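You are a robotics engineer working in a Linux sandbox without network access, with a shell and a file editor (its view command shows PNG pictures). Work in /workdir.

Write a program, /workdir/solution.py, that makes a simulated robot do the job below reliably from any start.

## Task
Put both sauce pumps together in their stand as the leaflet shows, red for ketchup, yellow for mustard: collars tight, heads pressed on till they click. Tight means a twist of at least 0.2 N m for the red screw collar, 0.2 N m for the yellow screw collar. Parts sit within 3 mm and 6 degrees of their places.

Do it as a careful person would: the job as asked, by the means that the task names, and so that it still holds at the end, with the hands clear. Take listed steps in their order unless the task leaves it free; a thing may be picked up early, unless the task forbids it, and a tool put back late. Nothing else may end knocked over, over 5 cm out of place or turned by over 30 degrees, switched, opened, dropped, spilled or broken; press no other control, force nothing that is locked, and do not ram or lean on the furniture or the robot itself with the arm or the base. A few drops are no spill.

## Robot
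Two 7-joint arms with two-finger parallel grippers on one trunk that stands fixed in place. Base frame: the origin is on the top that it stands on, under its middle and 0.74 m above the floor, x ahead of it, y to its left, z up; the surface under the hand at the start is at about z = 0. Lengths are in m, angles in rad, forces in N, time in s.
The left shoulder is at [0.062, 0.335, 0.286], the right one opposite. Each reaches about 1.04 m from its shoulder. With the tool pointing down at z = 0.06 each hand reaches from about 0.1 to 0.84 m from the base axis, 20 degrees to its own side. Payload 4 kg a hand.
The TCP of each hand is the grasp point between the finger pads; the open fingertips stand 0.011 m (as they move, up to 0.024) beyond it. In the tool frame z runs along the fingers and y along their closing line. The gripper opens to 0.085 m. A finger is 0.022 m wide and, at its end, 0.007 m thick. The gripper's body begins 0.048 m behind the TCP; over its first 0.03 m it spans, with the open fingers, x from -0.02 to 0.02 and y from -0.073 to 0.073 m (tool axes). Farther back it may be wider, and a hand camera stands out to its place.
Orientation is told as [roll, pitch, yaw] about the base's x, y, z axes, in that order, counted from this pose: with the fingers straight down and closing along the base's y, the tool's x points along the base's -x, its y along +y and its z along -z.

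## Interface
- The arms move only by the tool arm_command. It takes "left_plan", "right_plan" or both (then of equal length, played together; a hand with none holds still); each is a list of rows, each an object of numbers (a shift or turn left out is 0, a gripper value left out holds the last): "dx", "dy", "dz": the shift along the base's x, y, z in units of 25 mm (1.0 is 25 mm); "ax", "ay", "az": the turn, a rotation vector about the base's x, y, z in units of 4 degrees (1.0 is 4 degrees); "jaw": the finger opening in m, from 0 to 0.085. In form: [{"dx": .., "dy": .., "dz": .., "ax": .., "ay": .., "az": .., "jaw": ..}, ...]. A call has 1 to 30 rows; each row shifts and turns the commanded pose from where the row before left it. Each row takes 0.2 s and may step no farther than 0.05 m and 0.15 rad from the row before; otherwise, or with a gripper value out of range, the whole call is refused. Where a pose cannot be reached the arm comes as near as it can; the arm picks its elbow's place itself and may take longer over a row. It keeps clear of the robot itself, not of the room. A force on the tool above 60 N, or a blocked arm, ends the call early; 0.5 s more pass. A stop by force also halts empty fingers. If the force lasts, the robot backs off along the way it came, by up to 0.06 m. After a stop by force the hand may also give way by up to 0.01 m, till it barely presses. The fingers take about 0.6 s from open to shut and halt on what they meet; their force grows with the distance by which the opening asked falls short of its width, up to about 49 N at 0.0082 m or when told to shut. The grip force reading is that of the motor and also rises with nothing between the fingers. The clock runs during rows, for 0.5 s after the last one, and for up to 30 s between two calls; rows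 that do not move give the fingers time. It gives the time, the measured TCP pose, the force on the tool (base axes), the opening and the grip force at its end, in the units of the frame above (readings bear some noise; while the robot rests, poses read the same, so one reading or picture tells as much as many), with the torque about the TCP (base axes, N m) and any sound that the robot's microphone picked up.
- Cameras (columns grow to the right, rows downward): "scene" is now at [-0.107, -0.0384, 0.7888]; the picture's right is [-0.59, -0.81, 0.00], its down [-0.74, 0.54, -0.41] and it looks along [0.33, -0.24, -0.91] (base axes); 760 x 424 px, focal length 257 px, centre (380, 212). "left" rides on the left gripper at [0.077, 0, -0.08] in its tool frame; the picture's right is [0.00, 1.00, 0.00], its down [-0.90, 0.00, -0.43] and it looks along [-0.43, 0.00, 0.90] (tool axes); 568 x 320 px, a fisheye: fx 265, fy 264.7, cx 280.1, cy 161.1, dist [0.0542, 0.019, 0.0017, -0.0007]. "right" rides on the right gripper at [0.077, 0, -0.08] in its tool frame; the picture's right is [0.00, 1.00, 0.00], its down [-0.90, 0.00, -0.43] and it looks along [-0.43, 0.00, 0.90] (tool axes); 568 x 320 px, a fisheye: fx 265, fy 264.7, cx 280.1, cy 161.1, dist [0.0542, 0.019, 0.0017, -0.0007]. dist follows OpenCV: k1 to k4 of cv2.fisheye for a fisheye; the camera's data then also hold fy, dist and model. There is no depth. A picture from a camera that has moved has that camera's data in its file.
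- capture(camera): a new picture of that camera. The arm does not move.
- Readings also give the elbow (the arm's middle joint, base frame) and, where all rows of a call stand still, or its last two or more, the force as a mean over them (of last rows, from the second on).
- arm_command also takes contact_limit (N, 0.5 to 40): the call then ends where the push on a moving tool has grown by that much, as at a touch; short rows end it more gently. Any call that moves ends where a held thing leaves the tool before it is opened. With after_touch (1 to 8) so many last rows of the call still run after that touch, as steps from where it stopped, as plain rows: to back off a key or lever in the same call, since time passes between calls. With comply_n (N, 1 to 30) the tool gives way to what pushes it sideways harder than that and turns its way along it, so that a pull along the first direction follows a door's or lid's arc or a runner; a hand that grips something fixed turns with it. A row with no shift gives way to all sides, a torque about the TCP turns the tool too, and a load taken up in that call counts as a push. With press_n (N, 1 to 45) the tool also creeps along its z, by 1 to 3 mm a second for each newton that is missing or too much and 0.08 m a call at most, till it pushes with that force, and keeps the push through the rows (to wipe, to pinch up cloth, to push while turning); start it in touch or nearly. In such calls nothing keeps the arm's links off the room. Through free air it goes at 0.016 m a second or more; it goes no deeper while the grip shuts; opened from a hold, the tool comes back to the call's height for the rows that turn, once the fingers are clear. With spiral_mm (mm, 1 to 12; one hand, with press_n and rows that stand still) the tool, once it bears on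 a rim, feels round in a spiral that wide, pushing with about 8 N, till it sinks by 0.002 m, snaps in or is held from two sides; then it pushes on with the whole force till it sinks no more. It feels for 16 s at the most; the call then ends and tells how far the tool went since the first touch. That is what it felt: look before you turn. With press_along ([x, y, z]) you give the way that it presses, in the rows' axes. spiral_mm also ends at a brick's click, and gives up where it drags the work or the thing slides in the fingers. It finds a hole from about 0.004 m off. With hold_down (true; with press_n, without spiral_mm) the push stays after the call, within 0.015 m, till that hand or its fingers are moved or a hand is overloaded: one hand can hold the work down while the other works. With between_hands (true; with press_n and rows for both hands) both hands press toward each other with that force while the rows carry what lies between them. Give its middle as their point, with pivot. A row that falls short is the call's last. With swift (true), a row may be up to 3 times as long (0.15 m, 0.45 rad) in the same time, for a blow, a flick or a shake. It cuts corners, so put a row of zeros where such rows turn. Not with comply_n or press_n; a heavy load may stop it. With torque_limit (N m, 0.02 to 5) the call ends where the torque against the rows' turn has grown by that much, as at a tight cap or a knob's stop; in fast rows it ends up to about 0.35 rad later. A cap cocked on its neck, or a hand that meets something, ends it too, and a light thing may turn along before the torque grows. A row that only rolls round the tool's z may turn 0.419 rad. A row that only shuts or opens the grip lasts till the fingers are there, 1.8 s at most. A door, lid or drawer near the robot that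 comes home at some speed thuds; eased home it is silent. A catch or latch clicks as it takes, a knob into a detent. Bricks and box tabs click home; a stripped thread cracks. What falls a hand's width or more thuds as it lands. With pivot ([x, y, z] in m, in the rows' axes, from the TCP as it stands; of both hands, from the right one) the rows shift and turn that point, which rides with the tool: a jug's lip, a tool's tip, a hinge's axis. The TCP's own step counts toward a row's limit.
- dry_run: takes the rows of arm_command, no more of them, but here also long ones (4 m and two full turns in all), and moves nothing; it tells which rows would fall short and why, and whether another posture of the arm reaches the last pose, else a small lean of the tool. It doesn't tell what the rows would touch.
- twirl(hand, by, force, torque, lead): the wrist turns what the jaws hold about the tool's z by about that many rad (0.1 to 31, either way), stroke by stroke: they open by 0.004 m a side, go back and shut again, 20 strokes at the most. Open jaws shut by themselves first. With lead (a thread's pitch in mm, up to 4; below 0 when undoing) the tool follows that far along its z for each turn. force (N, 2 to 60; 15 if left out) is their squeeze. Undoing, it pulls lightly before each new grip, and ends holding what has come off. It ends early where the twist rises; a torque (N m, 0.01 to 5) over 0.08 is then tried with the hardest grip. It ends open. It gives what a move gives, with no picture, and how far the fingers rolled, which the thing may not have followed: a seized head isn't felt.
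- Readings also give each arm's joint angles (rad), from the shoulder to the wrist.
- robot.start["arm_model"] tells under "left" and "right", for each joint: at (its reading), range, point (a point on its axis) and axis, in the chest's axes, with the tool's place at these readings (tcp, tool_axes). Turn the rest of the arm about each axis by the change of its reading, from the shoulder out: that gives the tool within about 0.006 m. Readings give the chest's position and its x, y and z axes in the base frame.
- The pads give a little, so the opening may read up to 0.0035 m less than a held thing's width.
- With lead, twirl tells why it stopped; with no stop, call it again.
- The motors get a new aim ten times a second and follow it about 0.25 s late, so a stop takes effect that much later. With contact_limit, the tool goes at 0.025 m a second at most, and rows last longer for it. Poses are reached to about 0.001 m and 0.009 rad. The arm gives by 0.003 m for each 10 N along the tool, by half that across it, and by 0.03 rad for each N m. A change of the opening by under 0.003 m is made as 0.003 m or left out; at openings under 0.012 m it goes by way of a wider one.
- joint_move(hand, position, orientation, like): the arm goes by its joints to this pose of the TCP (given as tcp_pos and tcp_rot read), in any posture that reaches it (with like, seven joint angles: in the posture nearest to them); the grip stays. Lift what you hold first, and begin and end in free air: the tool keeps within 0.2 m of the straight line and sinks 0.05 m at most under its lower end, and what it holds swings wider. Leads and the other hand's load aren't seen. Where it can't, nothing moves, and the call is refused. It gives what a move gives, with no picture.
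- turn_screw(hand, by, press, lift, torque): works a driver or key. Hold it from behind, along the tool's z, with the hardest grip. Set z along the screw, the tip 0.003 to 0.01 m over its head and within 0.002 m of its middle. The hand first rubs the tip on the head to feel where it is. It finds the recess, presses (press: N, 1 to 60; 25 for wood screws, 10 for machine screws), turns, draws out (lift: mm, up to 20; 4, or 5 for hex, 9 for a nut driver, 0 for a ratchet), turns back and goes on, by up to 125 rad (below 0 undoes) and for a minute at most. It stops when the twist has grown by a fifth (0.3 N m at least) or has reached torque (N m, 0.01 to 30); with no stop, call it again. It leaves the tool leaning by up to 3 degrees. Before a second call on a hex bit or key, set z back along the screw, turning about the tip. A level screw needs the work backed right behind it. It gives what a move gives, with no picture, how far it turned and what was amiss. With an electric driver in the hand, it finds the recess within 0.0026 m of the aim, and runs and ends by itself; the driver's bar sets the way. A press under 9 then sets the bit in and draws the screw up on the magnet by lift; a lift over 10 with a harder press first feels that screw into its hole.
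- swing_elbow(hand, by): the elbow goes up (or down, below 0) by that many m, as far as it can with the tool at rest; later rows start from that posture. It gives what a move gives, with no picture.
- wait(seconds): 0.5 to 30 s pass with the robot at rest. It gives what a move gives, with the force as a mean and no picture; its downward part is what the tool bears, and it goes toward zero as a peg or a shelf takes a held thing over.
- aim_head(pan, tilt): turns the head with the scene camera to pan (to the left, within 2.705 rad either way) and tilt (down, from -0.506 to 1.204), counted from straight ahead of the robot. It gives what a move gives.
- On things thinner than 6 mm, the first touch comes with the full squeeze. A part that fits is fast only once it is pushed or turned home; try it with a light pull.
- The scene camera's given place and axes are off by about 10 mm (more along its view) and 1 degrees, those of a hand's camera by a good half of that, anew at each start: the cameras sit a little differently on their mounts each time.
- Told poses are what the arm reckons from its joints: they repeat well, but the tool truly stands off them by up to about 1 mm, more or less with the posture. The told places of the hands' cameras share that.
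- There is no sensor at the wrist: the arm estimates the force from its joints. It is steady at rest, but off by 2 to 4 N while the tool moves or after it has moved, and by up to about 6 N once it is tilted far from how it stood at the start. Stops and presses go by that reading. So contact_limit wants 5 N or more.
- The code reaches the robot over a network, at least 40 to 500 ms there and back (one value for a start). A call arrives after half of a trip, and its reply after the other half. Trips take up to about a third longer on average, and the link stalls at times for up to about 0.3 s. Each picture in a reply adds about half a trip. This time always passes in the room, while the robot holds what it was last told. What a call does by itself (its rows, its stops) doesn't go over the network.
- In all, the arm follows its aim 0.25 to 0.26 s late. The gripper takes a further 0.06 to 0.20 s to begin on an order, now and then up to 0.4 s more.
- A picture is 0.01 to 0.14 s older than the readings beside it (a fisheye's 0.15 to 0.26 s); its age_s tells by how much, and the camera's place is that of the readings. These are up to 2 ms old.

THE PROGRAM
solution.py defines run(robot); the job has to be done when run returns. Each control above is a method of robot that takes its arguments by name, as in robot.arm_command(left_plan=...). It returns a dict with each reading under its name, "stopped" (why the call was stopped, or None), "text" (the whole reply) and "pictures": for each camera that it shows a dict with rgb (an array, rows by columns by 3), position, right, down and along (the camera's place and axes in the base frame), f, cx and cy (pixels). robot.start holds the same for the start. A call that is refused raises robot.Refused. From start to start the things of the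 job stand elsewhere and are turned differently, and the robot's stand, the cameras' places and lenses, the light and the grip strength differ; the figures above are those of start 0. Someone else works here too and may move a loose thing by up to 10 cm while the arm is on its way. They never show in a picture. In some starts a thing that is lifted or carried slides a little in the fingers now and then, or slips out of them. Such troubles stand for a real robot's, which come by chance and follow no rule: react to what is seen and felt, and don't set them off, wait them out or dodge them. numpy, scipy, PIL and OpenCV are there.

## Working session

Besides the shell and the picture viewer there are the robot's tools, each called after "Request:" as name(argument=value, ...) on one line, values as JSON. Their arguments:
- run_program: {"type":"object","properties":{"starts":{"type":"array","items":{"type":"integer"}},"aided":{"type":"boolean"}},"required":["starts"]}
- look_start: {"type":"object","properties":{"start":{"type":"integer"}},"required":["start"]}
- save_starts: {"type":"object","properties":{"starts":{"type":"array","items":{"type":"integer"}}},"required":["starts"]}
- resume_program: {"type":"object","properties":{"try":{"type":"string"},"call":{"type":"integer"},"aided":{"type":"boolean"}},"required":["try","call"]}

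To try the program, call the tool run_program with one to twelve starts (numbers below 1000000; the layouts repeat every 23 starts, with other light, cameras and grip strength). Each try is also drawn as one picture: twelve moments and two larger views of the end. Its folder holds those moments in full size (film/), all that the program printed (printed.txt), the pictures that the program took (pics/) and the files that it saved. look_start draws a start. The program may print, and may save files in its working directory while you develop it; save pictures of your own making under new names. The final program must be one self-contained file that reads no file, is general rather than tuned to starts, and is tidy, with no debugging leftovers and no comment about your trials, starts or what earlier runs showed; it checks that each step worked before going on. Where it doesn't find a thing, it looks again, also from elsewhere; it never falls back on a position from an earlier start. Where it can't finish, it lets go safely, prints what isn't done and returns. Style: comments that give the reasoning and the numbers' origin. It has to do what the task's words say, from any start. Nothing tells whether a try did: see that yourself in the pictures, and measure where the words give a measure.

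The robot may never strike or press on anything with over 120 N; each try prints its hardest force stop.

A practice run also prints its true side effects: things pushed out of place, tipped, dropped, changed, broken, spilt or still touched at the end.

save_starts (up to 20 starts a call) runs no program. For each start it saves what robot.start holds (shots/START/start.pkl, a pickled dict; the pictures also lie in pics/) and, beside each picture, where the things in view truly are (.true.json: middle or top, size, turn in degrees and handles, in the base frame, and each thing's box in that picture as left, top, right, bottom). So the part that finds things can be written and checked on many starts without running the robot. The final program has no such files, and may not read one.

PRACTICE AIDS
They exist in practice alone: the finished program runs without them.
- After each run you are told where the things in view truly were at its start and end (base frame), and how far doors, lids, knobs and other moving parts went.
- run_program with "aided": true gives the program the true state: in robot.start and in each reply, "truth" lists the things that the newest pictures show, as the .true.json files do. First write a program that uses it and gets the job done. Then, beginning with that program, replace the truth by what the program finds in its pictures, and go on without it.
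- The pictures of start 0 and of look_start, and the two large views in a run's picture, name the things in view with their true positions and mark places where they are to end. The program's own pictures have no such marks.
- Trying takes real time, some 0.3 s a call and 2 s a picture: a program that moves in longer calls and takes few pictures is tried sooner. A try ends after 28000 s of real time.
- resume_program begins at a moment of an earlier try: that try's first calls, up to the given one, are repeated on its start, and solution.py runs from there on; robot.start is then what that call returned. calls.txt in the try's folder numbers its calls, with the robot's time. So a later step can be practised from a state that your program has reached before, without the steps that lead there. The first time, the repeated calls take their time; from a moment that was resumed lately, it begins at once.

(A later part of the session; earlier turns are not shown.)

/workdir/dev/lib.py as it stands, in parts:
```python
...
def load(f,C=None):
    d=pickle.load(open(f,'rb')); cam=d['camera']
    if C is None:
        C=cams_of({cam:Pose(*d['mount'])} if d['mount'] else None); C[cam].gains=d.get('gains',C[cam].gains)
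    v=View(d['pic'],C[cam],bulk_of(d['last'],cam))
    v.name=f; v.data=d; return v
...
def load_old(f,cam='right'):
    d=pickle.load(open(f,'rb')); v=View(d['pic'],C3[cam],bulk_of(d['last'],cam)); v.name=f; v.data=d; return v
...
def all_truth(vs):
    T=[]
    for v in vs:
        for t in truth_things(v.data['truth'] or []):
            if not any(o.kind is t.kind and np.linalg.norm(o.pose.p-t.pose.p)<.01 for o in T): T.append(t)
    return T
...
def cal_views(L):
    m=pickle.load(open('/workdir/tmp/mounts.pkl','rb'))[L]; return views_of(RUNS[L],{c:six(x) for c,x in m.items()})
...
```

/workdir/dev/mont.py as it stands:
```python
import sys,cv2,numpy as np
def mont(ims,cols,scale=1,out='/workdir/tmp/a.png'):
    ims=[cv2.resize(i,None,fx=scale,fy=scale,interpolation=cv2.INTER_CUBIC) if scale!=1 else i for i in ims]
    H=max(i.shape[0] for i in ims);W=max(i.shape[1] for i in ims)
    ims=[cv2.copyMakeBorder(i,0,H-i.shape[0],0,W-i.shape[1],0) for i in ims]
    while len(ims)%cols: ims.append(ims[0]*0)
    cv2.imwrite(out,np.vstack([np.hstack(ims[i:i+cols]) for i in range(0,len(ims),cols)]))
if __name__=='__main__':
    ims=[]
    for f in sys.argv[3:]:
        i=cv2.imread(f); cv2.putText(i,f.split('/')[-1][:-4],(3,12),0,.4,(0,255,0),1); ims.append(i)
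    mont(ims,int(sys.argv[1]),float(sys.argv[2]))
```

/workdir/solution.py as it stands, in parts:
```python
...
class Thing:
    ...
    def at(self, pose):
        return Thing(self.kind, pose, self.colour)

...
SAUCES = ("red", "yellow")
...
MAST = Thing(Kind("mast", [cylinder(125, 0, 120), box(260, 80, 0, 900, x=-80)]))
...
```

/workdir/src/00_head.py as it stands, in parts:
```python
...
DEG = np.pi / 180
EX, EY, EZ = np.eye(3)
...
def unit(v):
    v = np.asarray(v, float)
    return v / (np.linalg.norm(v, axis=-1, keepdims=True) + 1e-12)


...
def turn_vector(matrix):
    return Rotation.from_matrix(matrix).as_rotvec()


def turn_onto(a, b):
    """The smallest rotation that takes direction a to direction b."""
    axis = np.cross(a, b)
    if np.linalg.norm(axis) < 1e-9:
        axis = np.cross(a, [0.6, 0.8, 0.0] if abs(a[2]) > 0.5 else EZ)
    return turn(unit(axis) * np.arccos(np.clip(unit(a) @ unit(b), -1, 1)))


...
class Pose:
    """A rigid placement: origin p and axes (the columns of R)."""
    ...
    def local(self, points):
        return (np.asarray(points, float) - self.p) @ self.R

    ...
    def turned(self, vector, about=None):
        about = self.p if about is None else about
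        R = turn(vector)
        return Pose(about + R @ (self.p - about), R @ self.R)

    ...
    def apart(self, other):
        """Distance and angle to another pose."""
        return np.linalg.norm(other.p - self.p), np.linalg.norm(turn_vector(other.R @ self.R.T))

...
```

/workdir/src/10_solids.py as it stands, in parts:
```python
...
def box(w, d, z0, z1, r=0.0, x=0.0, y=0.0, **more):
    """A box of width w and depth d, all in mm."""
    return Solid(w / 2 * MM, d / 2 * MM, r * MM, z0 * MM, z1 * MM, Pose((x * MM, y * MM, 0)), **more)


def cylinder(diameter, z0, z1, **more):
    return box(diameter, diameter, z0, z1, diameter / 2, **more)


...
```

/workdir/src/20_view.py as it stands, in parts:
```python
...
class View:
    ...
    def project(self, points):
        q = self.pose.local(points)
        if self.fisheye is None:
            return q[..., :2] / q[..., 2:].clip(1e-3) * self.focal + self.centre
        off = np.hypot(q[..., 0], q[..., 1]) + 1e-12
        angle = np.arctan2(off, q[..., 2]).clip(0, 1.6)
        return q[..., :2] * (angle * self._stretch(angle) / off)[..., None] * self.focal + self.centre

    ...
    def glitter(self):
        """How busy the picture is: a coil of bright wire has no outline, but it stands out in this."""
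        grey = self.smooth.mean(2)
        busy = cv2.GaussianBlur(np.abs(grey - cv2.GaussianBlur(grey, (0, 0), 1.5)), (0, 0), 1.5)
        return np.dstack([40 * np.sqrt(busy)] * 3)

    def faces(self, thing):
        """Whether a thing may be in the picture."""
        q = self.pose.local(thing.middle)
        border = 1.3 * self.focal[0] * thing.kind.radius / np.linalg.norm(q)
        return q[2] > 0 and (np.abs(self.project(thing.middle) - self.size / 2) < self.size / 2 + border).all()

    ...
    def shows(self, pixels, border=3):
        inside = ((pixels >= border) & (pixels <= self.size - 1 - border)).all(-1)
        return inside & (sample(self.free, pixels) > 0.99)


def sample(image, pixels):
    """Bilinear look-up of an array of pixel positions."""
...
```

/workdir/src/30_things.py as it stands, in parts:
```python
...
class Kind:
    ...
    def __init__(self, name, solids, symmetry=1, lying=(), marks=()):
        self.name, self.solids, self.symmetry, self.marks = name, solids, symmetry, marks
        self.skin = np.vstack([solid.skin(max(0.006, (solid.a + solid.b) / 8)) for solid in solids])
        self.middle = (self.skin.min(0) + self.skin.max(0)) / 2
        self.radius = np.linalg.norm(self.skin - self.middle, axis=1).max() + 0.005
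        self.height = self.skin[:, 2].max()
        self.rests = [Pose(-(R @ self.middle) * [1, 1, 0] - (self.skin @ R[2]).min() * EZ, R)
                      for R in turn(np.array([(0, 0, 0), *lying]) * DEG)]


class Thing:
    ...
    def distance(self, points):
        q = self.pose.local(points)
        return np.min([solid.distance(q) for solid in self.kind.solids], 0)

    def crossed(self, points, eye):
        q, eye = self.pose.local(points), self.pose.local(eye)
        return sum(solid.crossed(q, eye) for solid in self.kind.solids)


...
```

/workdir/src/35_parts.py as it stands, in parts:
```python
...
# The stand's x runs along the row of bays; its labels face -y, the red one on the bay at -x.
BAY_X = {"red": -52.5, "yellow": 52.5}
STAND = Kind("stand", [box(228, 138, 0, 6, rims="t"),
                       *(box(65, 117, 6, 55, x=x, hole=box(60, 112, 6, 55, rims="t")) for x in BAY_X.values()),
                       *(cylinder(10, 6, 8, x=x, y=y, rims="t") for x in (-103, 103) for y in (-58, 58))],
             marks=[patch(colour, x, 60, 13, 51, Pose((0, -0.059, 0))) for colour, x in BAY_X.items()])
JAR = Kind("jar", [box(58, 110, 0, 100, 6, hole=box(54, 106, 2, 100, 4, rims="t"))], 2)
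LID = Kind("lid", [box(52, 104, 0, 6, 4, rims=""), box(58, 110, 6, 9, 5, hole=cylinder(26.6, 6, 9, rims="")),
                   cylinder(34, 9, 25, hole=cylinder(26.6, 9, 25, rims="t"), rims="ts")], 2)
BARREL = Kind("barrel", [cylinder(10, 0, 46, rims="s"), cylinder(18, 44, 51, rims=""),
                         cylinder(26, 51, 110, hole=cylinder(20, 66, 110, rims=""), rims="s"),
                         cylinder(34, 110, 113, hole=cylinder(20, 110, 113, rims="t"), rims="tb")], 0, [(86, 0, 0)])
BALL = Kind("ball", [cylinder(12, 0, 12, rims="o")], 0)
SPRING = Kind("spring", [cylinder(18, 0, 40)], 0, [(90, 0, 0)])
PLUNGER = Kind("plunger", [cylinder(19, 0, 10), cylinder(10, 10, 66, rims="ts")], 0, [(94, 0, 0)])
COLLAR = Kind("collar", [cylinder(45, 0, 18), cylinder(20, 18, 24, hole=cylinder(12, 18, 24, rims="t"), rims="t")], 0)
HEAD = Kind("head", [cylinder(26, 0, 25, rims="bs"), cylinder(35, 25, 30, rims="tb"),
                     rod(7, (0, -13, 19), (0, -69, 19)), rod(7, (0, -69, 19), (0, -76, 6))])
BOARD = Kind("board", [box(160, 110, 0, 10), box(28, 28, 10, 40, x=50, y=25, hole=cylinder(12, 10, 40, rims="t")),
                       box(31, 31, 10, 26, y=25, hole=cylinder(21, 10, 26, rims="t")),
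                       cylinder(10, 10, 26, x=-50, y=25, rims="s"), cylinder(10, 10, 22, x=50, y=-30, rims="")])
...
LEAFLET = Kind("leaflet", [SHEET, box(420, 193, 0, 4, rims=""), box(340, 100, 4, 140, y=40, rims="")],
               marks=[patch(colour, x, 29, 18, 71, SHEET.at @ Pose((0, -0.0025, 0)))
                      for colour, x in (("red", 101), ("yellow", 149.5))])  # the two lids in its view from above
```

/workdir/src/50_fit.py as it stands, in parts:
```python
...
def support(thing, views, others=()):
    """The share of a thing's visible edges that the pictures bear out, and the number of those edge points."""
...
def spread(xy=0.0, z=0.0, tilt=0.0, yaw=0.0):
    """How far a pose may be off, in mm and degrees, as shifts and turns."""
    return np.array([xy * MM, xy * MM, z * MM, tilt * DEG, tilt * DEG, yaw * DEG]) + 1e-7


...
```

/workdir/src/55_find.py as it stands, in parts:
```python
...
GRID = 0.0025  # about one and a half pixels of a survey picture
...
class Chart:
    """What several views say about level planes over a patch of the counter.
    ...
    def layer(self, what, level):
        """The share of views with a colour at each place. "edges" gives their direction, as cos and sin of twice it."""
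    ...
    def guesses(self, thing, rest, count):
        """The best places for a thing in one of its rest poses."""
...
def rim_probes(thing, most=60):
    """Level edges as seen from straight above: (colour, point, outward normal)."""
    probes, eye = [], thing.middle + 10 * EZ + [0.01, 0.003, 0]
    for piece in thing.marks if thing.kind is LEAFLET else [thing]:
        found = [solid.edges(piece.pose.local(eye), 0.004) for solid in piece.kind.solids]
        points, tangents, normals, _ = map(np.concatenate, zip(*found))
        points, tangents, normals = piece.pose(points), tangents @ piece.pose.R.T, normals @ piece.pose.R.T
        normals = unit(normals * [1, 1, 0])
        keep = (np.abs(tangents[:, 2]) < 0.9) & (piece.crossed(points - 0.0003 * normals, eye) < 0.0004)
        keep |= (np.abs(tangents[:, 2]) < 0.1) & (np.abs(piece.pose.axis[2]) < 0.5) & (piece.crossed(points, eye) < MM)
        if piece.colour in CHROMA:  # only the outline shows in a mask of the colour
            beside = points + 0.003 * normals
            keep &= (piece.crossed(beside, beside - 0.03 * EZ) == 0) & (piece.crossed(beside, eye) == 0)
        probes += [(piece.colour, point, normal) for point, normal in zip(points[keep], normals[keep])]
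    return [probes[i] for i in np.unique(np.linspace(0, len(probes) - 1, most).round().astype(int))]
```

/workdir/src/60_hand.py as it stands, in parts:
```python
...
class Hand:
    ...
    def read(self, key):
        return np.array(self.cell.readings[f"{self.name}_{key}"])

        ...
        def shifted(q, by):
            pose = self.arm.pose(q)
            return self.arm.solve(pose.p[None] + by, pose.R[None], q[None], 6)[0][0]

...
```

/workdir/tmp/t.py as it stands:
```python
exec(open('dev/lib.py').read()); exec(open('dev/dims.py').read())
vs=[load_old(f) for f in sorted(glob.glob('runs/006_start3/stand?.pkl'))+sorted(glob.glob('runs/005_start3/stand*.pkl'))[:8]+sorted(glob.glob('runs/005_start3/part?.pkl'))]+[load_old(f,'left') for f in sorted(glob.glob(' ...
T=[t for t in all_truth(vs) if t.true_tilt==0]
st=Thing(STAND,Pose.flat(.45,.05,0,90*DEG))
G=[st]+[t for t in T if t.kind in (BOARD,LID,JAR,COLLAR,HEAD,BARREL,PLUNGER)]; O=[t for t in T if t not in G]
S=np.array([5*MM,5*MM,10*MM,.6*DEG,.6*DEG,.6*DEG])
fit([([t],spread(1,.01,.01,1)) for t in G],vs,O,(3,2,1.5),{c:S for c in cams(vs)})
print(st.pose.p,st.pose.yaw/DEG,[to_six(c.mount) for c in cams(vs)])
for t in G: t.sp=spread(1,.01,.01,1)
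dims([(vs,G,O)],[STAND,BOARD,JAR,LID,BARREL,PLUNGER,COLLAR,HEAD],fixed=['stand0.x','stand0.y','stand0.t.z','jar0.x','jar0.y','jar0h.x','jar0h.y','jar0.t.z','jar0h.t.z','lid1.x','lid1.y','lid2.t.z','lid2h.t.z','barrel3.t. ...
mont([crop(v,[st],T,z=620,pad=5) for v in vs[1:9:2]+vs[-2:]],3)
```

View /workdir/tmp/a.png

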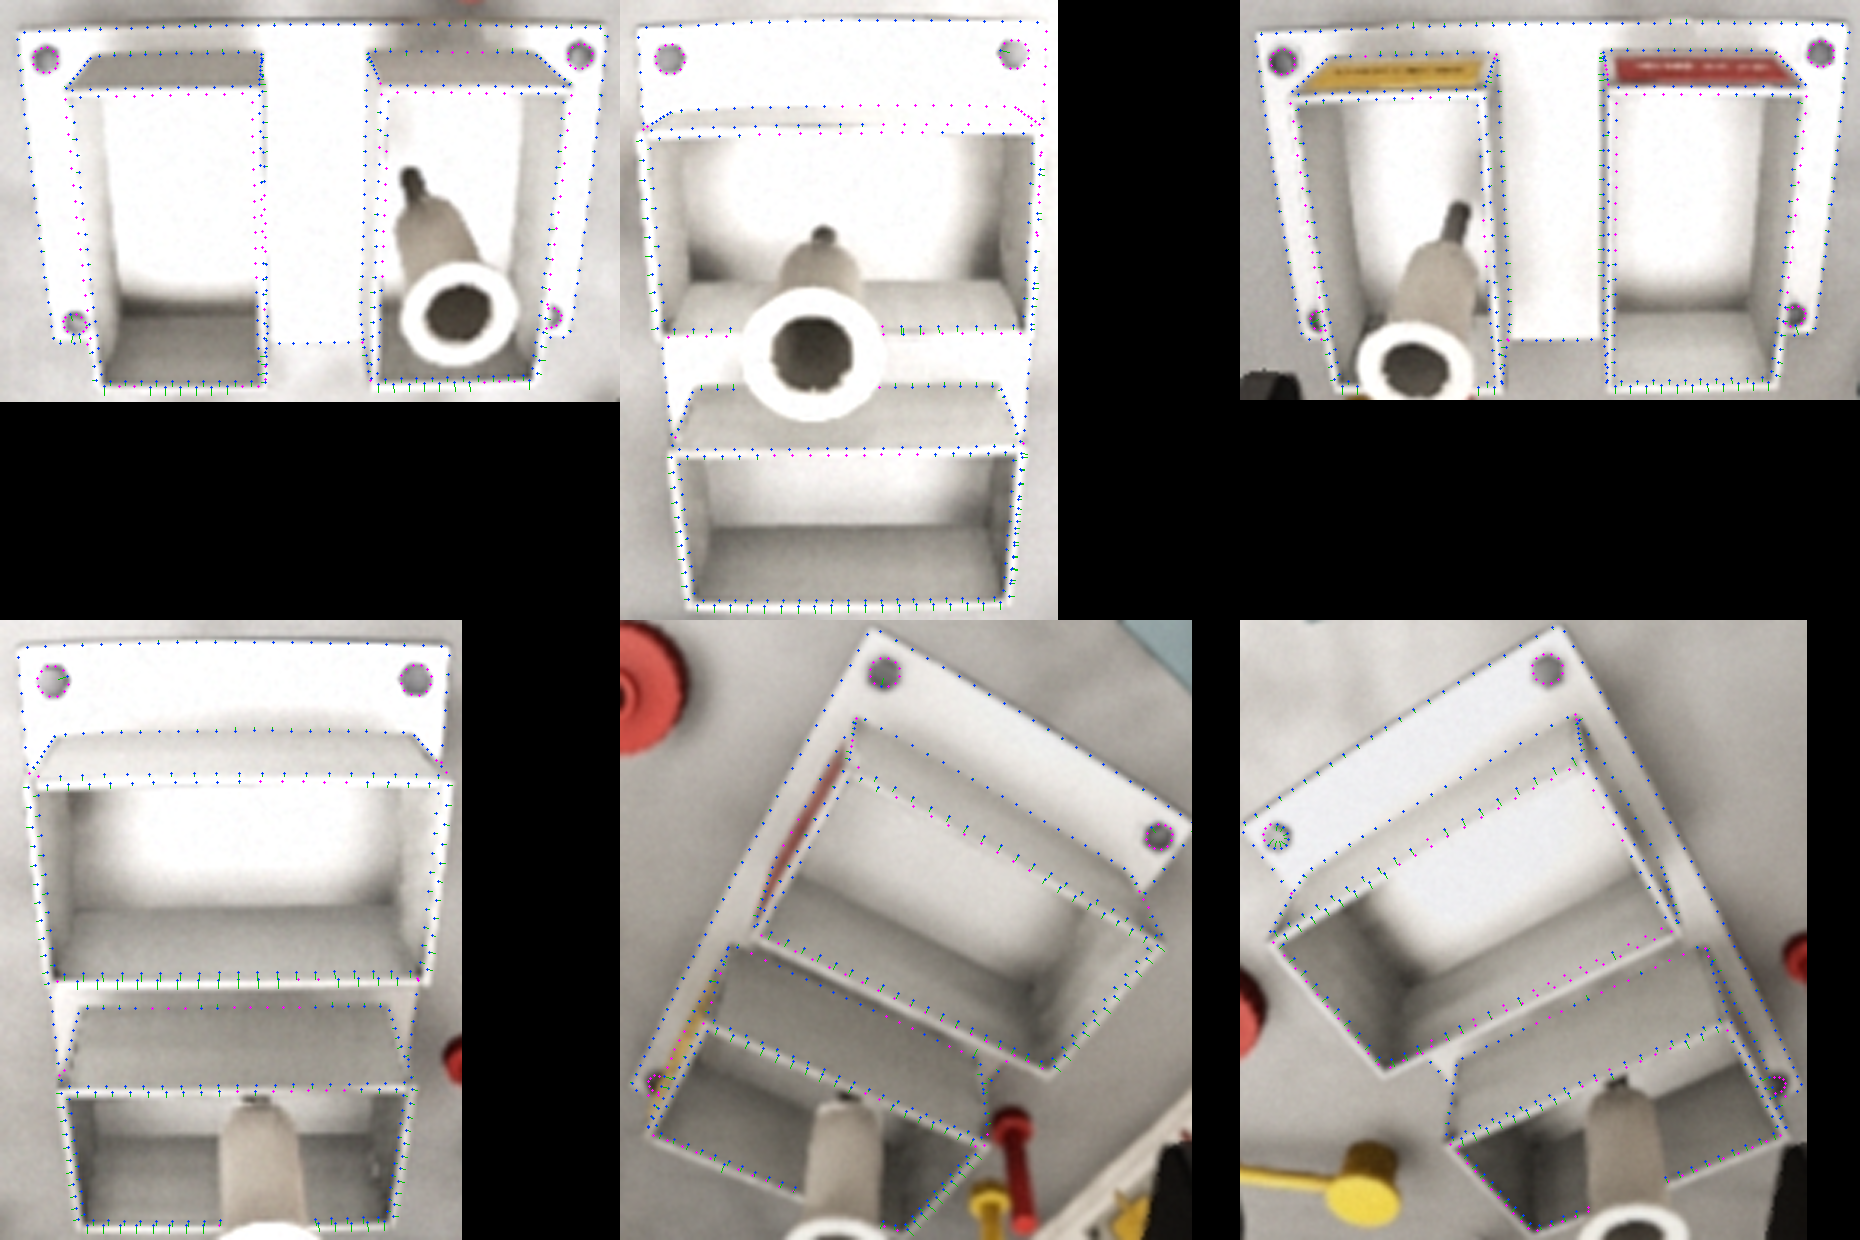

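```bash
cd /workdir && python3 - <<'E'
s=open('src/35_parts.py').read()
s=s.replace('"red": -52.5, "yellow": 52.5','"red": -52, "yellow": 52').replace("box(65, 117, 6, 55, x=x, hole=box(60, 112, 6, 55,","box(66, 118, 6, 61, x=x, hole=box(60, 112, 6, 61,")
s=s.replace('cylinder(10, 6, 8, x=x, y=y, rims="t")','cylinder(10, 7.5, 7.7, x=x, y=y, rims="b")').replace("60, 13, 51, Pose((0, -0.059, 0))","60, 13, 51, Pose((0, -0.0595, 0))")
s=s.replace("hole=box(54, 106, 2, 100, 4","hole=box(53, 105, 2, 100, 4")
s=s.replace('box(58, 110, 6, 9, 5, hole=cylinder(26.6, 6, 9, rims="")),','box(58, 110, 6, 10, 5, hole=cylinder(28, 6, 10, rims=""), rims="t"),').replace('cylinder(34, 9, 25, hole=cylinder(26.6, 9, 25,','cylinder(34, 10, 25, hole=cylinder(28, 10, 25,')
s=s.replace('rims="t"), rims="tb")], 0, [(86','rims="t"), rims="t")], 0, [(86').replace('cylinder(35, 25, 30, rims="tb")','cylinder(35, 25, 30, rims="t")')
s=s.replace("cylinder(19, 0, 10), cylinder(10, 10, 66","cylinder(19, 1, 11), cylinder(10, 0, 66").replace("cylinder(20, 18, 24, hole=cylinder(12,","cylinder(19, 18, 24, hole=cylinder(11.4,")
open('src/35_parts.py','w').write(s)
E
sed -i "s/,'px.None','px.c'\])/])/; s/^mont.*/ims=[]\nfor t in G[1:]:\n    near=sorted([v for v in vs if v.faces(t) and v.shows(v.project(t.middle[None]),25)[0]],key=lambda v:np.linalg.norm(v.pose.p-t.middle))\n    if near: ims.append(crop(near[0],[t],[o for o in G if o is not t],z=360,pad=5))\nmont(ims,5)/" tmp/t.py; python3 tmp/t.py
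```

```text
[ 0.45  0.05 -0.  ] 90.00960096151917 [array([-0.968,  1.84 , -9.576,  1.108,  0.042,  0.732]), array([ 6.283,  2.832, -3.429, -0.071, -0.053, -0.141])]
median px 0.19 view rms [0.207 0.193 0.248 0.04  0.037 0.041] [('px.None', np.float64(0.89)), ('px.c', np.float64(0.01))]
stand0.t       n= 2764 clear=0.95  a=226.0(-1.0±0.1) b=136.3(-0.8±0.1)
stand1.t       n= 2261 clear=0.82  a=64.3(-0.9±0.0) b=116.6(-0.7±0.1) z=60.6(-0.4±0.1) x=-52.0(+0.0±0.0) y=0.0(+0.0±0.0)
stand1.b       n= 1011 clear=0.90  a=64.5(-0.7±0.1) b=116.4(-0.8±0.1) z=7.9(+1.9±0.1) x=-52.0(+0.0±0.0) y=0.0(+0.0±0.0)
stand1.s       n=  933 clear=0.72  a=63.1(-1.4±1.1) b=115.1(-1.4±1.1) x=-52.0(+0.0±0.0) y=0.0(+0.0±0.0)
stand1h.t      n= 2155 clear=0.78  a=62.3(+1.1±0.0) b=114.4(+1.2±0.1) z=60.4(-0.6±0.1) x=-52.0(+0.0±0.1) y=0.0(+0.0±0.0)
stand2.t       n= 1979 clear=0.79  a=64.6(-0.7±0.1) b=116.8(-0.6±0.1) z=60.4(-0.6±0.1) x=52.1(+0.1±0.0) y=0.0(+0.0±0.0)
stand2.b       n=  766 clear=0.86  a=63.4(-1.3±0.1) b=116.2(-0.9±0.1) z=6.9(+0.9±0.2) x=52.1(+0.1±0.0) y=0.0(+0.0±0.0)
stand2.s       n=  833 clear=0.69  a=63.3(-1.4±1.1) b=115.3(-1.4±1.1) x=52.1(+0.1±0.0) y=0.0(+0.0±0.0)
stand2h.t      n= 1872 clear=0.83  a=62.5(+1.2±0.1) b=114.4(+1.2±0.1) z=60.4(-0.6±0.1) x=52.1(+0.1±0.1) y=0.0(+0.0±0.0)
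stand3.b       n=  259 clear=0.93  r=8.7(-0.6±0.1) z=8.8(+1.3±0.2) x=-102.9(+0.1±0.1) y=-57.9(+0.1±0.1)
stand4.b       n=  272 clear=0.93  r=8.7(-0.6±0.1) z=8.7(+1.2±0.2) x=-103.0(-0.0±0.1) y=58.2(+0.2±0.1)
stand5.b       n=  149 clear=0.89  r=8.7(-0.6±0.1) z=8.7(+1.2±0.3) x=103.2(+0.2±0.1) y=-58.0(+0.0±0.1)
stand6.b       n=  145 clear=0.90  r=8.4(-0.8±0.1) z=8.8(+1.3±0.3) x=103.2(+0.2±0.1) y=58.3(+0.3±0.1)
jar0.t         n=  458 clear=0.83  a=56.3(-0.8±0.1) b=108.6(-0.7±0.1)
jar0.b         n=  542 clear=0.80  a=54.0(-2.0±0.2) b=106.3(-1.9±0.3) z=2.3(+2.3±0.3)
jar0.s         n=   56 clear=0.89  a=54.1(-2.0±0.4) b=110.0(-0.0±1.5)
jar0h.t        n=  425 clear=0.78  a=53.3(+0.1±0.1) b=105.9(+0.4±0.1)
lid1.t         n= 1816 clear=0.96  a=58.5(+0.2±0.0) b=110.6(+0.3±0.1) z=10.5(+0.5±0.1)
lid2.t         n=  541 clear=0.73  r=34.6(+0.3±0.1)
lid2.s         n=  145 clear=0.51  r=34.8(+0.4±0.1)
lid2h.t        n=  485 clear=0.84  r=27.6(-0.2±0.1)
barrel0.s      n=  335 clear=0.90  r=6.9(-1.6±0.1)
barrel2.s      n=  808 clear=0.78  r=23.8(-1.1±0.0)
barrel3.t      n=  951 clear=0.93  r=32.9(-0.6±0.0)
barrel3h.t     n=  541 clear=0.98  r=21.1(+0.5±0.0)
plunger0.t     n=  602 clear=0.80  r=18.9(-0.0±0.1) z=11.2(+0.2±0.1)
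plunger0.b     n=  327 clear=0.87  r=16.6(-1.2±0.1)
plunger0.s     n=  197 clear=0.85  r=18.5(-0.3±0.1)
plunger1.t     n=  552 clear=0.88  r=10.3(+0.1±0.1)
plunger1.s     n= 1299 clear=0.79  r=10.2(+0.1±0.0)
collar0.t      n= 1280 clear=0.96  r=45.0(+0.0±0.0) z=17.9(-0.1±0.1)
collar0.b      n=  591 clear=0.96  r=42.5(-1.2±0.1)
collar0.s      n=  296 clear=0.89  r=45.0(+0.0±0.1)
collar1.t      n=  588 clear=0.53  r=18.0(-0.5±0.1)
collar1h.t     n=  472 clear=0.89  r=11.2(-0.1±0.1)
head0.b        n=  408 clear=0.89  r=26.0(+0.0±0.1) z=1.1(+1.1±0.2)
head0.s        n=  195 clear=0.89  r=26.8(+0.4±0.1)
head1.t        n= 1287 clear=0.95  r=35.3(+0.1±0.0)
head2.s        n= 1148 clear=0.97  r=7.6(+0.3±0.0) x=0.8(+0.8±0.1) y=-13.0(-0.0±1.5)
head3.s        n=  283 clear=0.87  r=7.0(+0.0±0.1) x=1.1(+1.1±0.2) y=-68.7(+0.3±0.1)
```

```bash
cd /workdir && python3 - <<'E'
s=open('src/35_parts.py').read()
s=s.replace("box(66, 118, 6, 61, x=x, hole=box(60, 112, 6, 61,","box(66, 118, 6, 60.3, x=x, hole=box(60.4, 112.4, 6, 60.3,").replace("10, 7.5, 7.7","10, 8.4, 8.6")
open('src/35_parts.py','w').write(s)
E
cat >> src/55_find.py <<'E'


def ground(points, known):
    """The height of the plate or board under each point, or of the counter."""
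    height = np.zeros(len(points))
    for thing in known:
        if thing.kind in (STAND, BOARD):
            plate = thing.kind.solids[0]
            height[plate.distance(thing.pose.local(points) * [1, 1, 0]) <= 0] = plate.z1
    return height


def overlap(thing, known):
    """How deep a thing would stick in the others."""
    near = [other for other in known
            if np.linalg.norm(other.middle - thing.middle) < other.kind.radius + thing.kind.radius]
    return max([-min(a.distance(np.vstack([b.skin, (b.skin + b.middle) / 2]) if b.kind.symmetry == 0 else b.skin).min()
                     for a, b in ((thing, other), (other, thing))) for other in near], default=0.0)


def settled(thing, known):
    """The thing in its nearest rest pose, on what lies under it."""
    def lean(rest):
        if thing.kind.symmetry == 0:
            return abs(thing.pose.tilt - rest.tilt)
        return np.arccos(np.clip(np.abs(rest.R[2, :2]) @ np.abs(thing.pose.R[2, :2]) + rest.R[2, 2] * thing.pose.R[2, 2], -1, 1))

    rest, up = min(thing.kind.rests, key=lean), thing.pose.R[2]
    sideways = unit(up * [1, 1, 0]) if thing.kind.symmetry == 0 else np.sign(up) * np.abs(unit(rest.R[2] * [1, 1, 0]))
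    up = np.sin(rest.tilt) * sideways + np.cos(rest.tilt) * EZ
    pose = thing.pose.turned(turn_vector(turn_onto(thing.pose.R @ up, EZ)), thing.middle)
    skin = pose(thing.kind.skin)
    return thing.at(pose.shifted(-(skin[:, 2] - ground(skin, known)).min() * EZ))


def measure(thing, views, known, reaches=(5, 4, 3, 2, 1.5)):
    """Fit a loose thing. It is taken to rest flat, unless the pictures clearly show it leaning on something.

    Returns the thing as fitted, the share of its edges that are borne out, and their number.
    """
    views = [view for view in views if view.faces(thing)]
    free = thing.at(thing.pose)
    fit([([free], spread(5, 2, 8, 8))], views, known, reaches)
    flat = settled(free, known)
    fit([([flat], spread(5, 0.1, 0.1, 8))], views, known, reaches[-3:])
    options = [(flat, *support(flat, views, known))]
    if free.pose.apart(flat.pose)[1] > 3 * DEG and overlap(free, known) > -0.004:
        options.append((free, *support(free, views, known)))
    return max(options, key=lambda option: option[1] + 0.02 * (option[0] is flat))


def identify(chart, wanted, known, count=1, reaches=(5, 4, 3, 2, 1.5)):
    """Up to `count` things like the wanted one that aren't known yet, the best first, as (support, thing)."""
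    options = []
    for rest in wanted.kind.rests:
        for score, guess in chart.guesses(wanted, rest, count + 3):
            half_turn = guess.at(guess.pose.turned(np.pi * EZ, guess.middle))
            for thing in [guess, half_turn] if wanted.kind in (STAND, BOARD) or rest.tilt > 0 else [guess]:
                thing = settled(thing, known)
                if overlap(thing, known) < 0.005:
                    thing, share, n = measure(thing, chart.views, known, reaches)
                    thing.dbg = (score, n)
                    options.append((share, thing))
    found = []
    for share, thing in sorted(options, key=lambda option: -option[0]):
        if overlap(thing, [*known, *(other for _, other in found)]) < 0.003:
            found.append((share, thing))
    return found
E
cat > tmp/det.py <<'E'
exec(open('dev/lib.py').read())
ST=pickle.load(open('tmp/stands.pkl','rb'))
for L in eval(sys.argv[1]):
    vs=cal_views(L); T=all_truth(vs)+[Thing(STAND,Pose(*ST[L]).shifted(-ST[L][0][2]*EZ))]; T[-1].true_tilt=0
    t0=time.time(); known=[MAST]; out=''
    for batch in ([(LEAFLET,None,1)],[(STAND,None,1),(BOARD,'blue',2),(JAR,None,2),(LID,'red',1),(LID,'yellow',1)],[(HEAD,c,1) for c in SAUCES]+[(BARREL,None,2)],[(k,c,1) for k in (COLLAR,PLUNGER) for c in SAUCES],[(SPRING,'wire',2)]):
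        ch=Chart(vs,(-.1,-.8),(1.2,.8),known)
        for k,c,n in batch:
            f=identify(ch,Thing(k,None,c),known,n); known+=[t for _,t in f[:n]]
            tr=[t for t in T if t.kind is k and t.colour==c]
            out+=f' {k.name[:3]}'
            for i,(s,x) in enumerate(f[:n+1]):
                d,t=min([(np.linalg.norm((x.middle-(t.middle if t.true_tilt==0 else t.true_centre))),t) for t in tr]+[(9,None)],key=lambda a:a[0])
                ok=d<.006 and abs(x.pose.tilt/DEG-t.true_tilt)<7 and (k.symmetry==0 or abs((x.pose.yaw-t.pose.yaw+np.pi/k.symmetry)%(2*np.pi/k.symmetry)-np.pi/k.symmetry)<.1)
                out+=f'{"/" if i==n else " "}{s*100:.0f}'+('' if ok==(i<n) else f'!({d*1000:.0f},{x.pose.tilt/DEG:.0f}v{t and t.true_tilt})')
            if len(f)<n: out+=' MISS'
    print(L,out,f'{time.time()-t0:.0f}s',flush=True)
E
(OMP_NUM_THREADS=1 timeout 560 python3 tmp/det.py "range(0,12,2)" > tmp/o1 2>&1 &) ; OMP_NUM_THREADS=1 timeout 560 python3 tmp/det.py "range(1,12,2)" > tmp/o2 2>&1; sleep 10; cat tmp/o1 tmp/o2
```

```text
0  lea 44!(8,0v0)/5 sta 76/70 boa 69 53 jar 86 73/17 lid 78 lid 76 hea 88/42 hea 86/46 bar 83 76/37 col 78 col 75 plu 73 plu 78 spr 25!(373,90v90) 20!(388,90v90)/20 53s
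2  lea 54!(9000,0vNone) sta 72/67 boa 61 52!(429,0v0) jar 73 71/13 lid 70 lid 70 hea 87/44 hea 86/44 bar 73 66/37 col 70 col 67 plu 62 plu 68 spr 41!(687,90v0) 27!(665,90v0)/19 47s
4  lea 52 sta 75/71 boa 67 54!(477,0v0) jar 75 74/13 lid 74 lid 77 hea 88/51 hea 93/45 bar 83 80/28 col 74 col 73 plu 67 plu 72/2 spr 26!(535,90v0) 24!(409,90v0)/23 48s
6  lea 61 sta 72/68 boa 69 55!(459,0v0) jar 79 71/10 lid 71 lid 74 hea 88/47 hea 85/48 bar 80 75/41 col 73 col 75 plu 62 plu 67 spr 26!(622,90v0) 26!(627,90v0)/24 45s
8  lea 58 sta 71/65 boa 67 58!(482,0v0) jar 63 46/21 lid 73 lid 72 hea 45!(8,0v0)/13 hea 81/52 bar 80 78/33 col 68 col 65 plu 62/27 plu 67 spr 38!(307,90v0) 36!(866,90v0)/25 46s
10  lea 64 sta 66/62 boa 64 52!(501,0v0) jar 80 76/9 lid 70 lid 70 hea 49!(27,0v0)/44 hea 81 bar 81 74/23 col 75 col 71 plu 52/35 plu 66/0 spr 30!(930,90v0) 28!(961,90v0)/26 48s
1  lea 68 sta 64/61 boa 75 61!(470,0v0) jar 71 69/17 lid 70 lid 76 hea 85/45 hea 83/42 bar 70 69/37 col 75/6 col 63 plu 64 plu 68 spr 50!(654,5v0) 33!(629,90v0)/32 53s
3  lea 59 sta 76/69 boa 74 52!(484,0v0) jar 84 79/28 lid 76 lid 78 hea 88/45 hea 88/55 bar 83 77/33 col 81 col 84 plu 74 plu 78 spr 22!(574,90v0) 20!(627,90v0)/13 50s
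5  lea 60 sta 70/66 boa 71 54!(498,0v0) jar 74 68/14 lid 72 lid 77 hea 85/49 hea 89/44 bar 83 83/40 col 59 col 71/2 plu 64 plu 62/2 spr 40!(910,90v0) 39!(877,90v0)/25 50s
7  lea 48 sta 67/64 boa 71 54!(509,0v0) jar 78 71/10 lid 70 lid 75 hea 84/19 hea 90/47 bar 73 72/35 col 64 col 65 plu 56 plu 69 spr 37!(743,90v0) 23!(564,90v0)/17 44s
9  lea 49 sta 64/61 boa 64 48!(501,0v0) jar 67 63/11 lid 66 lid 63 hea 44!(46,0v0)/42 hea 82/37 bar 78 25!(749,95v21)/24 col 68 col 63 plu 60/38 plu 67 spr 42!(518,90v0) 41!(550,90v0)/34 47s
11  lea 51 sta 72/67 boa 66 60!(449,0v0) jar 76 74/10 lid 73 lid 73 hea 50!(53,0v0)/48 hea 90/50 bar 79 78/24 col 72 col 70 plu 64/32 plu 67 spr 41!(732,90v0) 39!(691,90v0)/25 49s
```

```bash
cd /workdir && python3 - <<'E'
s=open('src/55_find.py').read()
a=s.index("        keep = (np.abs(tangents"); b=s.index("        if piece.colour in CHROMA:  # only")
s=s[:a]+"        keep = (np.abs(tangents[:, 2]) < 0.9) & (piece.crossed(points + 1e-4 * normals, eye) < 0.0004)\n"+s[b:]
a=s.index("def overlap("); b=s.index("def settled(")
s=s[:a]+'''def overlap(thing, known):
    """How deep a thing would stick in the others; below 0, the gap to the nearest."""
    near = [other for other in known
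            if np.linalg.norm(other.middle - thing.middle) < other.kind.radius + thing.kind.radius]
    return -min([min(a.distance(b.skin).min(), a.distance(b.pose(b.kind.core)).min() - 0.003)
                 for other in near for a, b in ((thing, other), (other, thing))], default=0.05)


'''+s[b:]
open('src/55_find.py','w').write(s)
s=open('src/30_things.py').read()
s=s.replace('''        self.middle = (self''','''        self.core = np.array([solid.at((solid.z0 + solid.z1) / 2 * EZ) for solid in solids])
        self.middle = (self''')
open('src/30_things.py','w').write(s)
E
cat >> dev/lib.py <<'E'
def truth_all(L,vs):
    ST=pickle.load(open('/workdir/tmp/stands.pkl','rb')); T=all_truth(vs)+[Thing(STAND,Pose(*ST[L]).shifted(-ST[L][0][2]*EZ))]; T[-1].true_tilt=0; return T
E
cat > tmp/t.py <<'E'
exec(open('dev/lib.py').read())
ims=[]
for L in (2,8,15):
    vs=cal_views(L); T=truth_all(L,vs); known=[t for t in T if t.kind is not SPRING]
    ch=Chart(vs,(-.1,-.8),(1.2,.8),known)
    im=cv2.cvtColor((ch.layer('wire',21)[0]*400).clip(0,255).astype(np.uint8),cv2.COLOR_GRAY2BGR)
    for t in T:
        if t.kind is SPRING: cv2.circle(im,tuple(((t.true_centre[:2]-ch.low)/GRID).round().astype(int).tolist()),12,(0,0,255),1)
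    ims.append(im)
    print([[float(sample(v.glitter,v.project(t.true_centre[None]))[0,0].round()) for v in vs if v.faces(t) and v.shows(v.project(t.true_centre[None]))[0]] for t in T if t.kind is SPRING],[np.percentile(v.glitter,[25,50]).round() for v in vs[3::4]])
mont(ims,3,1.2)
E
python3 tmp/t.py
```

```text
[[110.0, 121.0, 79.0, 94.0, 145.0, 121.0, 132.0, 104.0, 89.0], [130.0, 129.0, 119.0, 112.0]] [array([37., 45.]), array([35., 39.]), array([37., 41.]), array([36., 40.])]
[[96.0, 109.0, 106.0, 96.0, 95.0, 114.0, 77.0, 77.0, 74.0], [119.0, 158.0, 110.0, 111.0, 105.0, 108.0]] [array([33., 42.]), array([31., 35.]), array([30., 36.]), array([28., 31.])]
[[137.0, 124.0, 46.0, 123.0, 154.0, 65.0, 50.0, 96.0, 162.0, 160.0], [180.0, 160.0, 122.0, 112.0, 166.0, 116.0]] [array([31., 38.]), array([30., 34.]), array([31., 36.]), array([30., 35.])]
```

View /workdir/tmp/a.png

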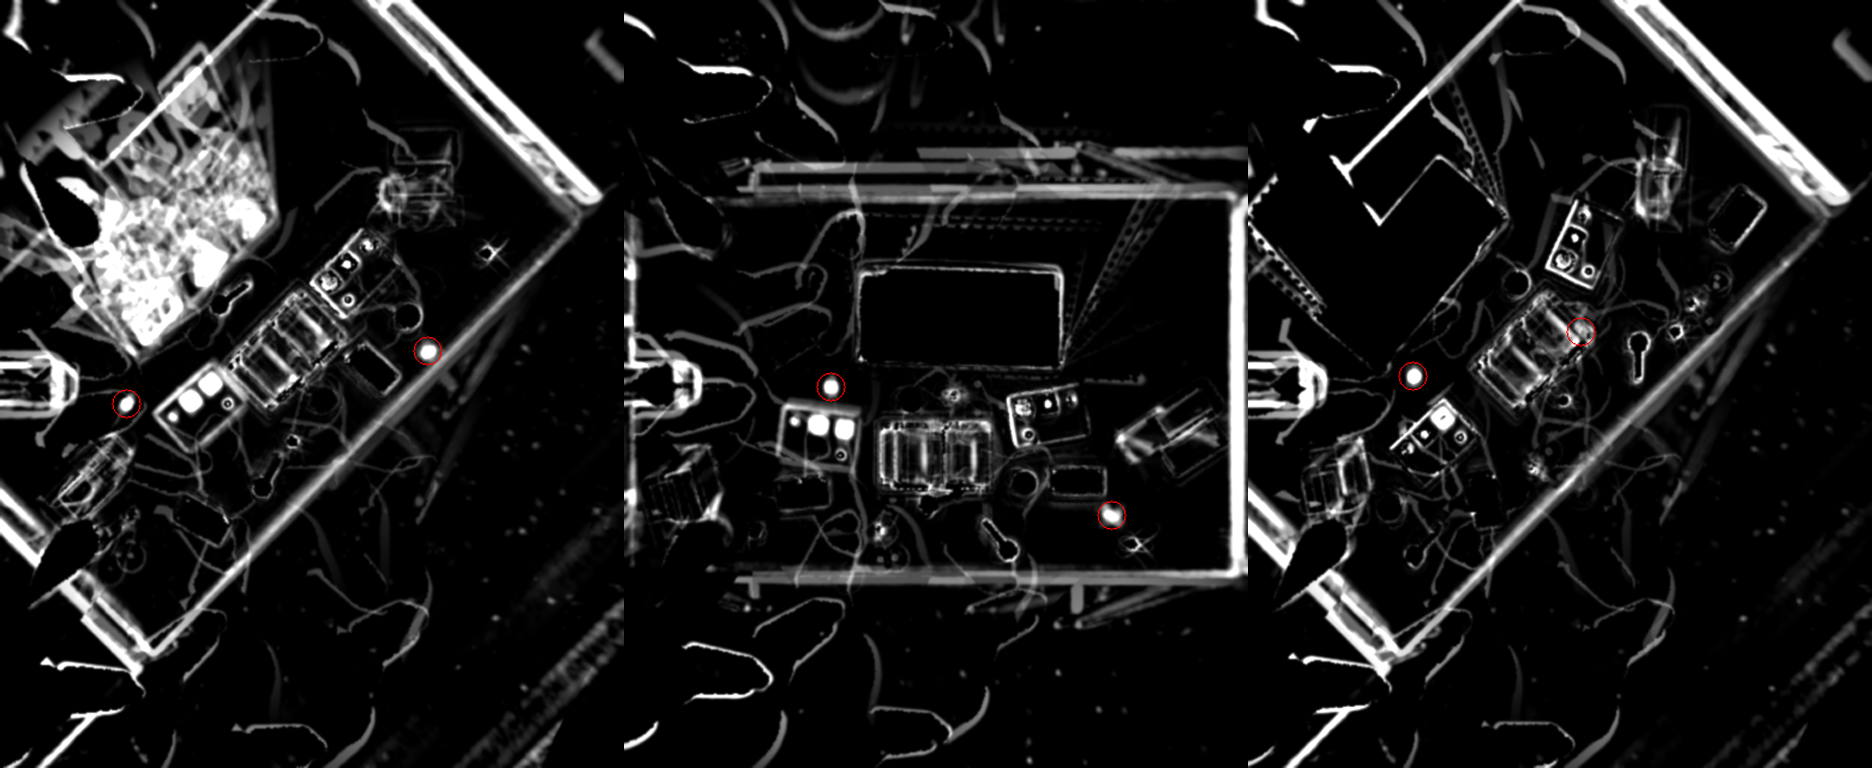

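```bash
cd /workdir && cat > tmp/t.py <<'E'
exec(open('dev/lib.py').read())
def meas(v):
    g=cv2.GaussianBlur(v.rgb.astype(np.float32).mean(2),(0,0),.6)
    gx,gy=cv2.Sobel(g,-1,1,0,ksize=1)/2,cv2.Sobel(g,-1,0,1,ksize=1)/2
    B=lambda a,s=1.6:cv2.GaussianBlur(a,(0,0),s)
    a,b,c=B(gx*gx),B(gx*gy),B(gy*gy); lm=np.sqrt(((a+c)/2-np.hypot((a-c)/2,b)).clip(0))
    k=cv2.getStructuringElement(cv2.MORPH_ELLIPSE,(7,7))
    osc=cv2.morphologyEx(g,cv2.MORPH_CLOSE,k)-cv2.morphologyEx(g,cv2.MORPH_OPEN,k)
    return v.glitter[...,0],lm*25,osc*3
cols=[]
items=[(load_old(f'runs/{f}.pkl'),None) for f in ('005_start3/part4','007_start3/spring_pre','007_start3/spring_held','009_start3/spring_over','009_start3/spring_post')]
for L,i in ((0,0),(8,0),(8,2),(15,0),(15,2),(18,3),(21,1)):
    vs=cal_views(L); T=[t for t in all_truth(vs) if t.kind is SPRING]; t=T[0] if L!=18 else T[1]; c=t.true_centre
    near=sorted([v for v in vs if v.pose.local(c)[2]>0 and v.shows(v.project(c[None]),14)[0]],key=lambda v:np.linalg.norm(v.pose.p-c)); items.append((near[i],c))
rows=[[],[],[],[]]
for v,c in items:
    w=50
    if c is None:
        c=min((np.array(t['centre']) for t in v.data['truth'] if 'spring' in t['name']),key=lambda c:np.linalg.norm(c-v.pose.p)); w=110
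    u=tuple(v.project(c).round().tolist())
    for r,im in zip(rows,[v.rgb[:,:,::-1].copy()]+[np.dstack([m.clip(0,255).astype(np.uint8)]*3) for m in meas(v)]):
        r.append(cv2.resize(cv2.getRectSubPix(im,(w,w),u),(158,158),interpolation=cv2.INTER_CUBIC))
mont(sum(rows,[]),len(items))
E
python3 tmp/t.py
```

```text
(no output)
```

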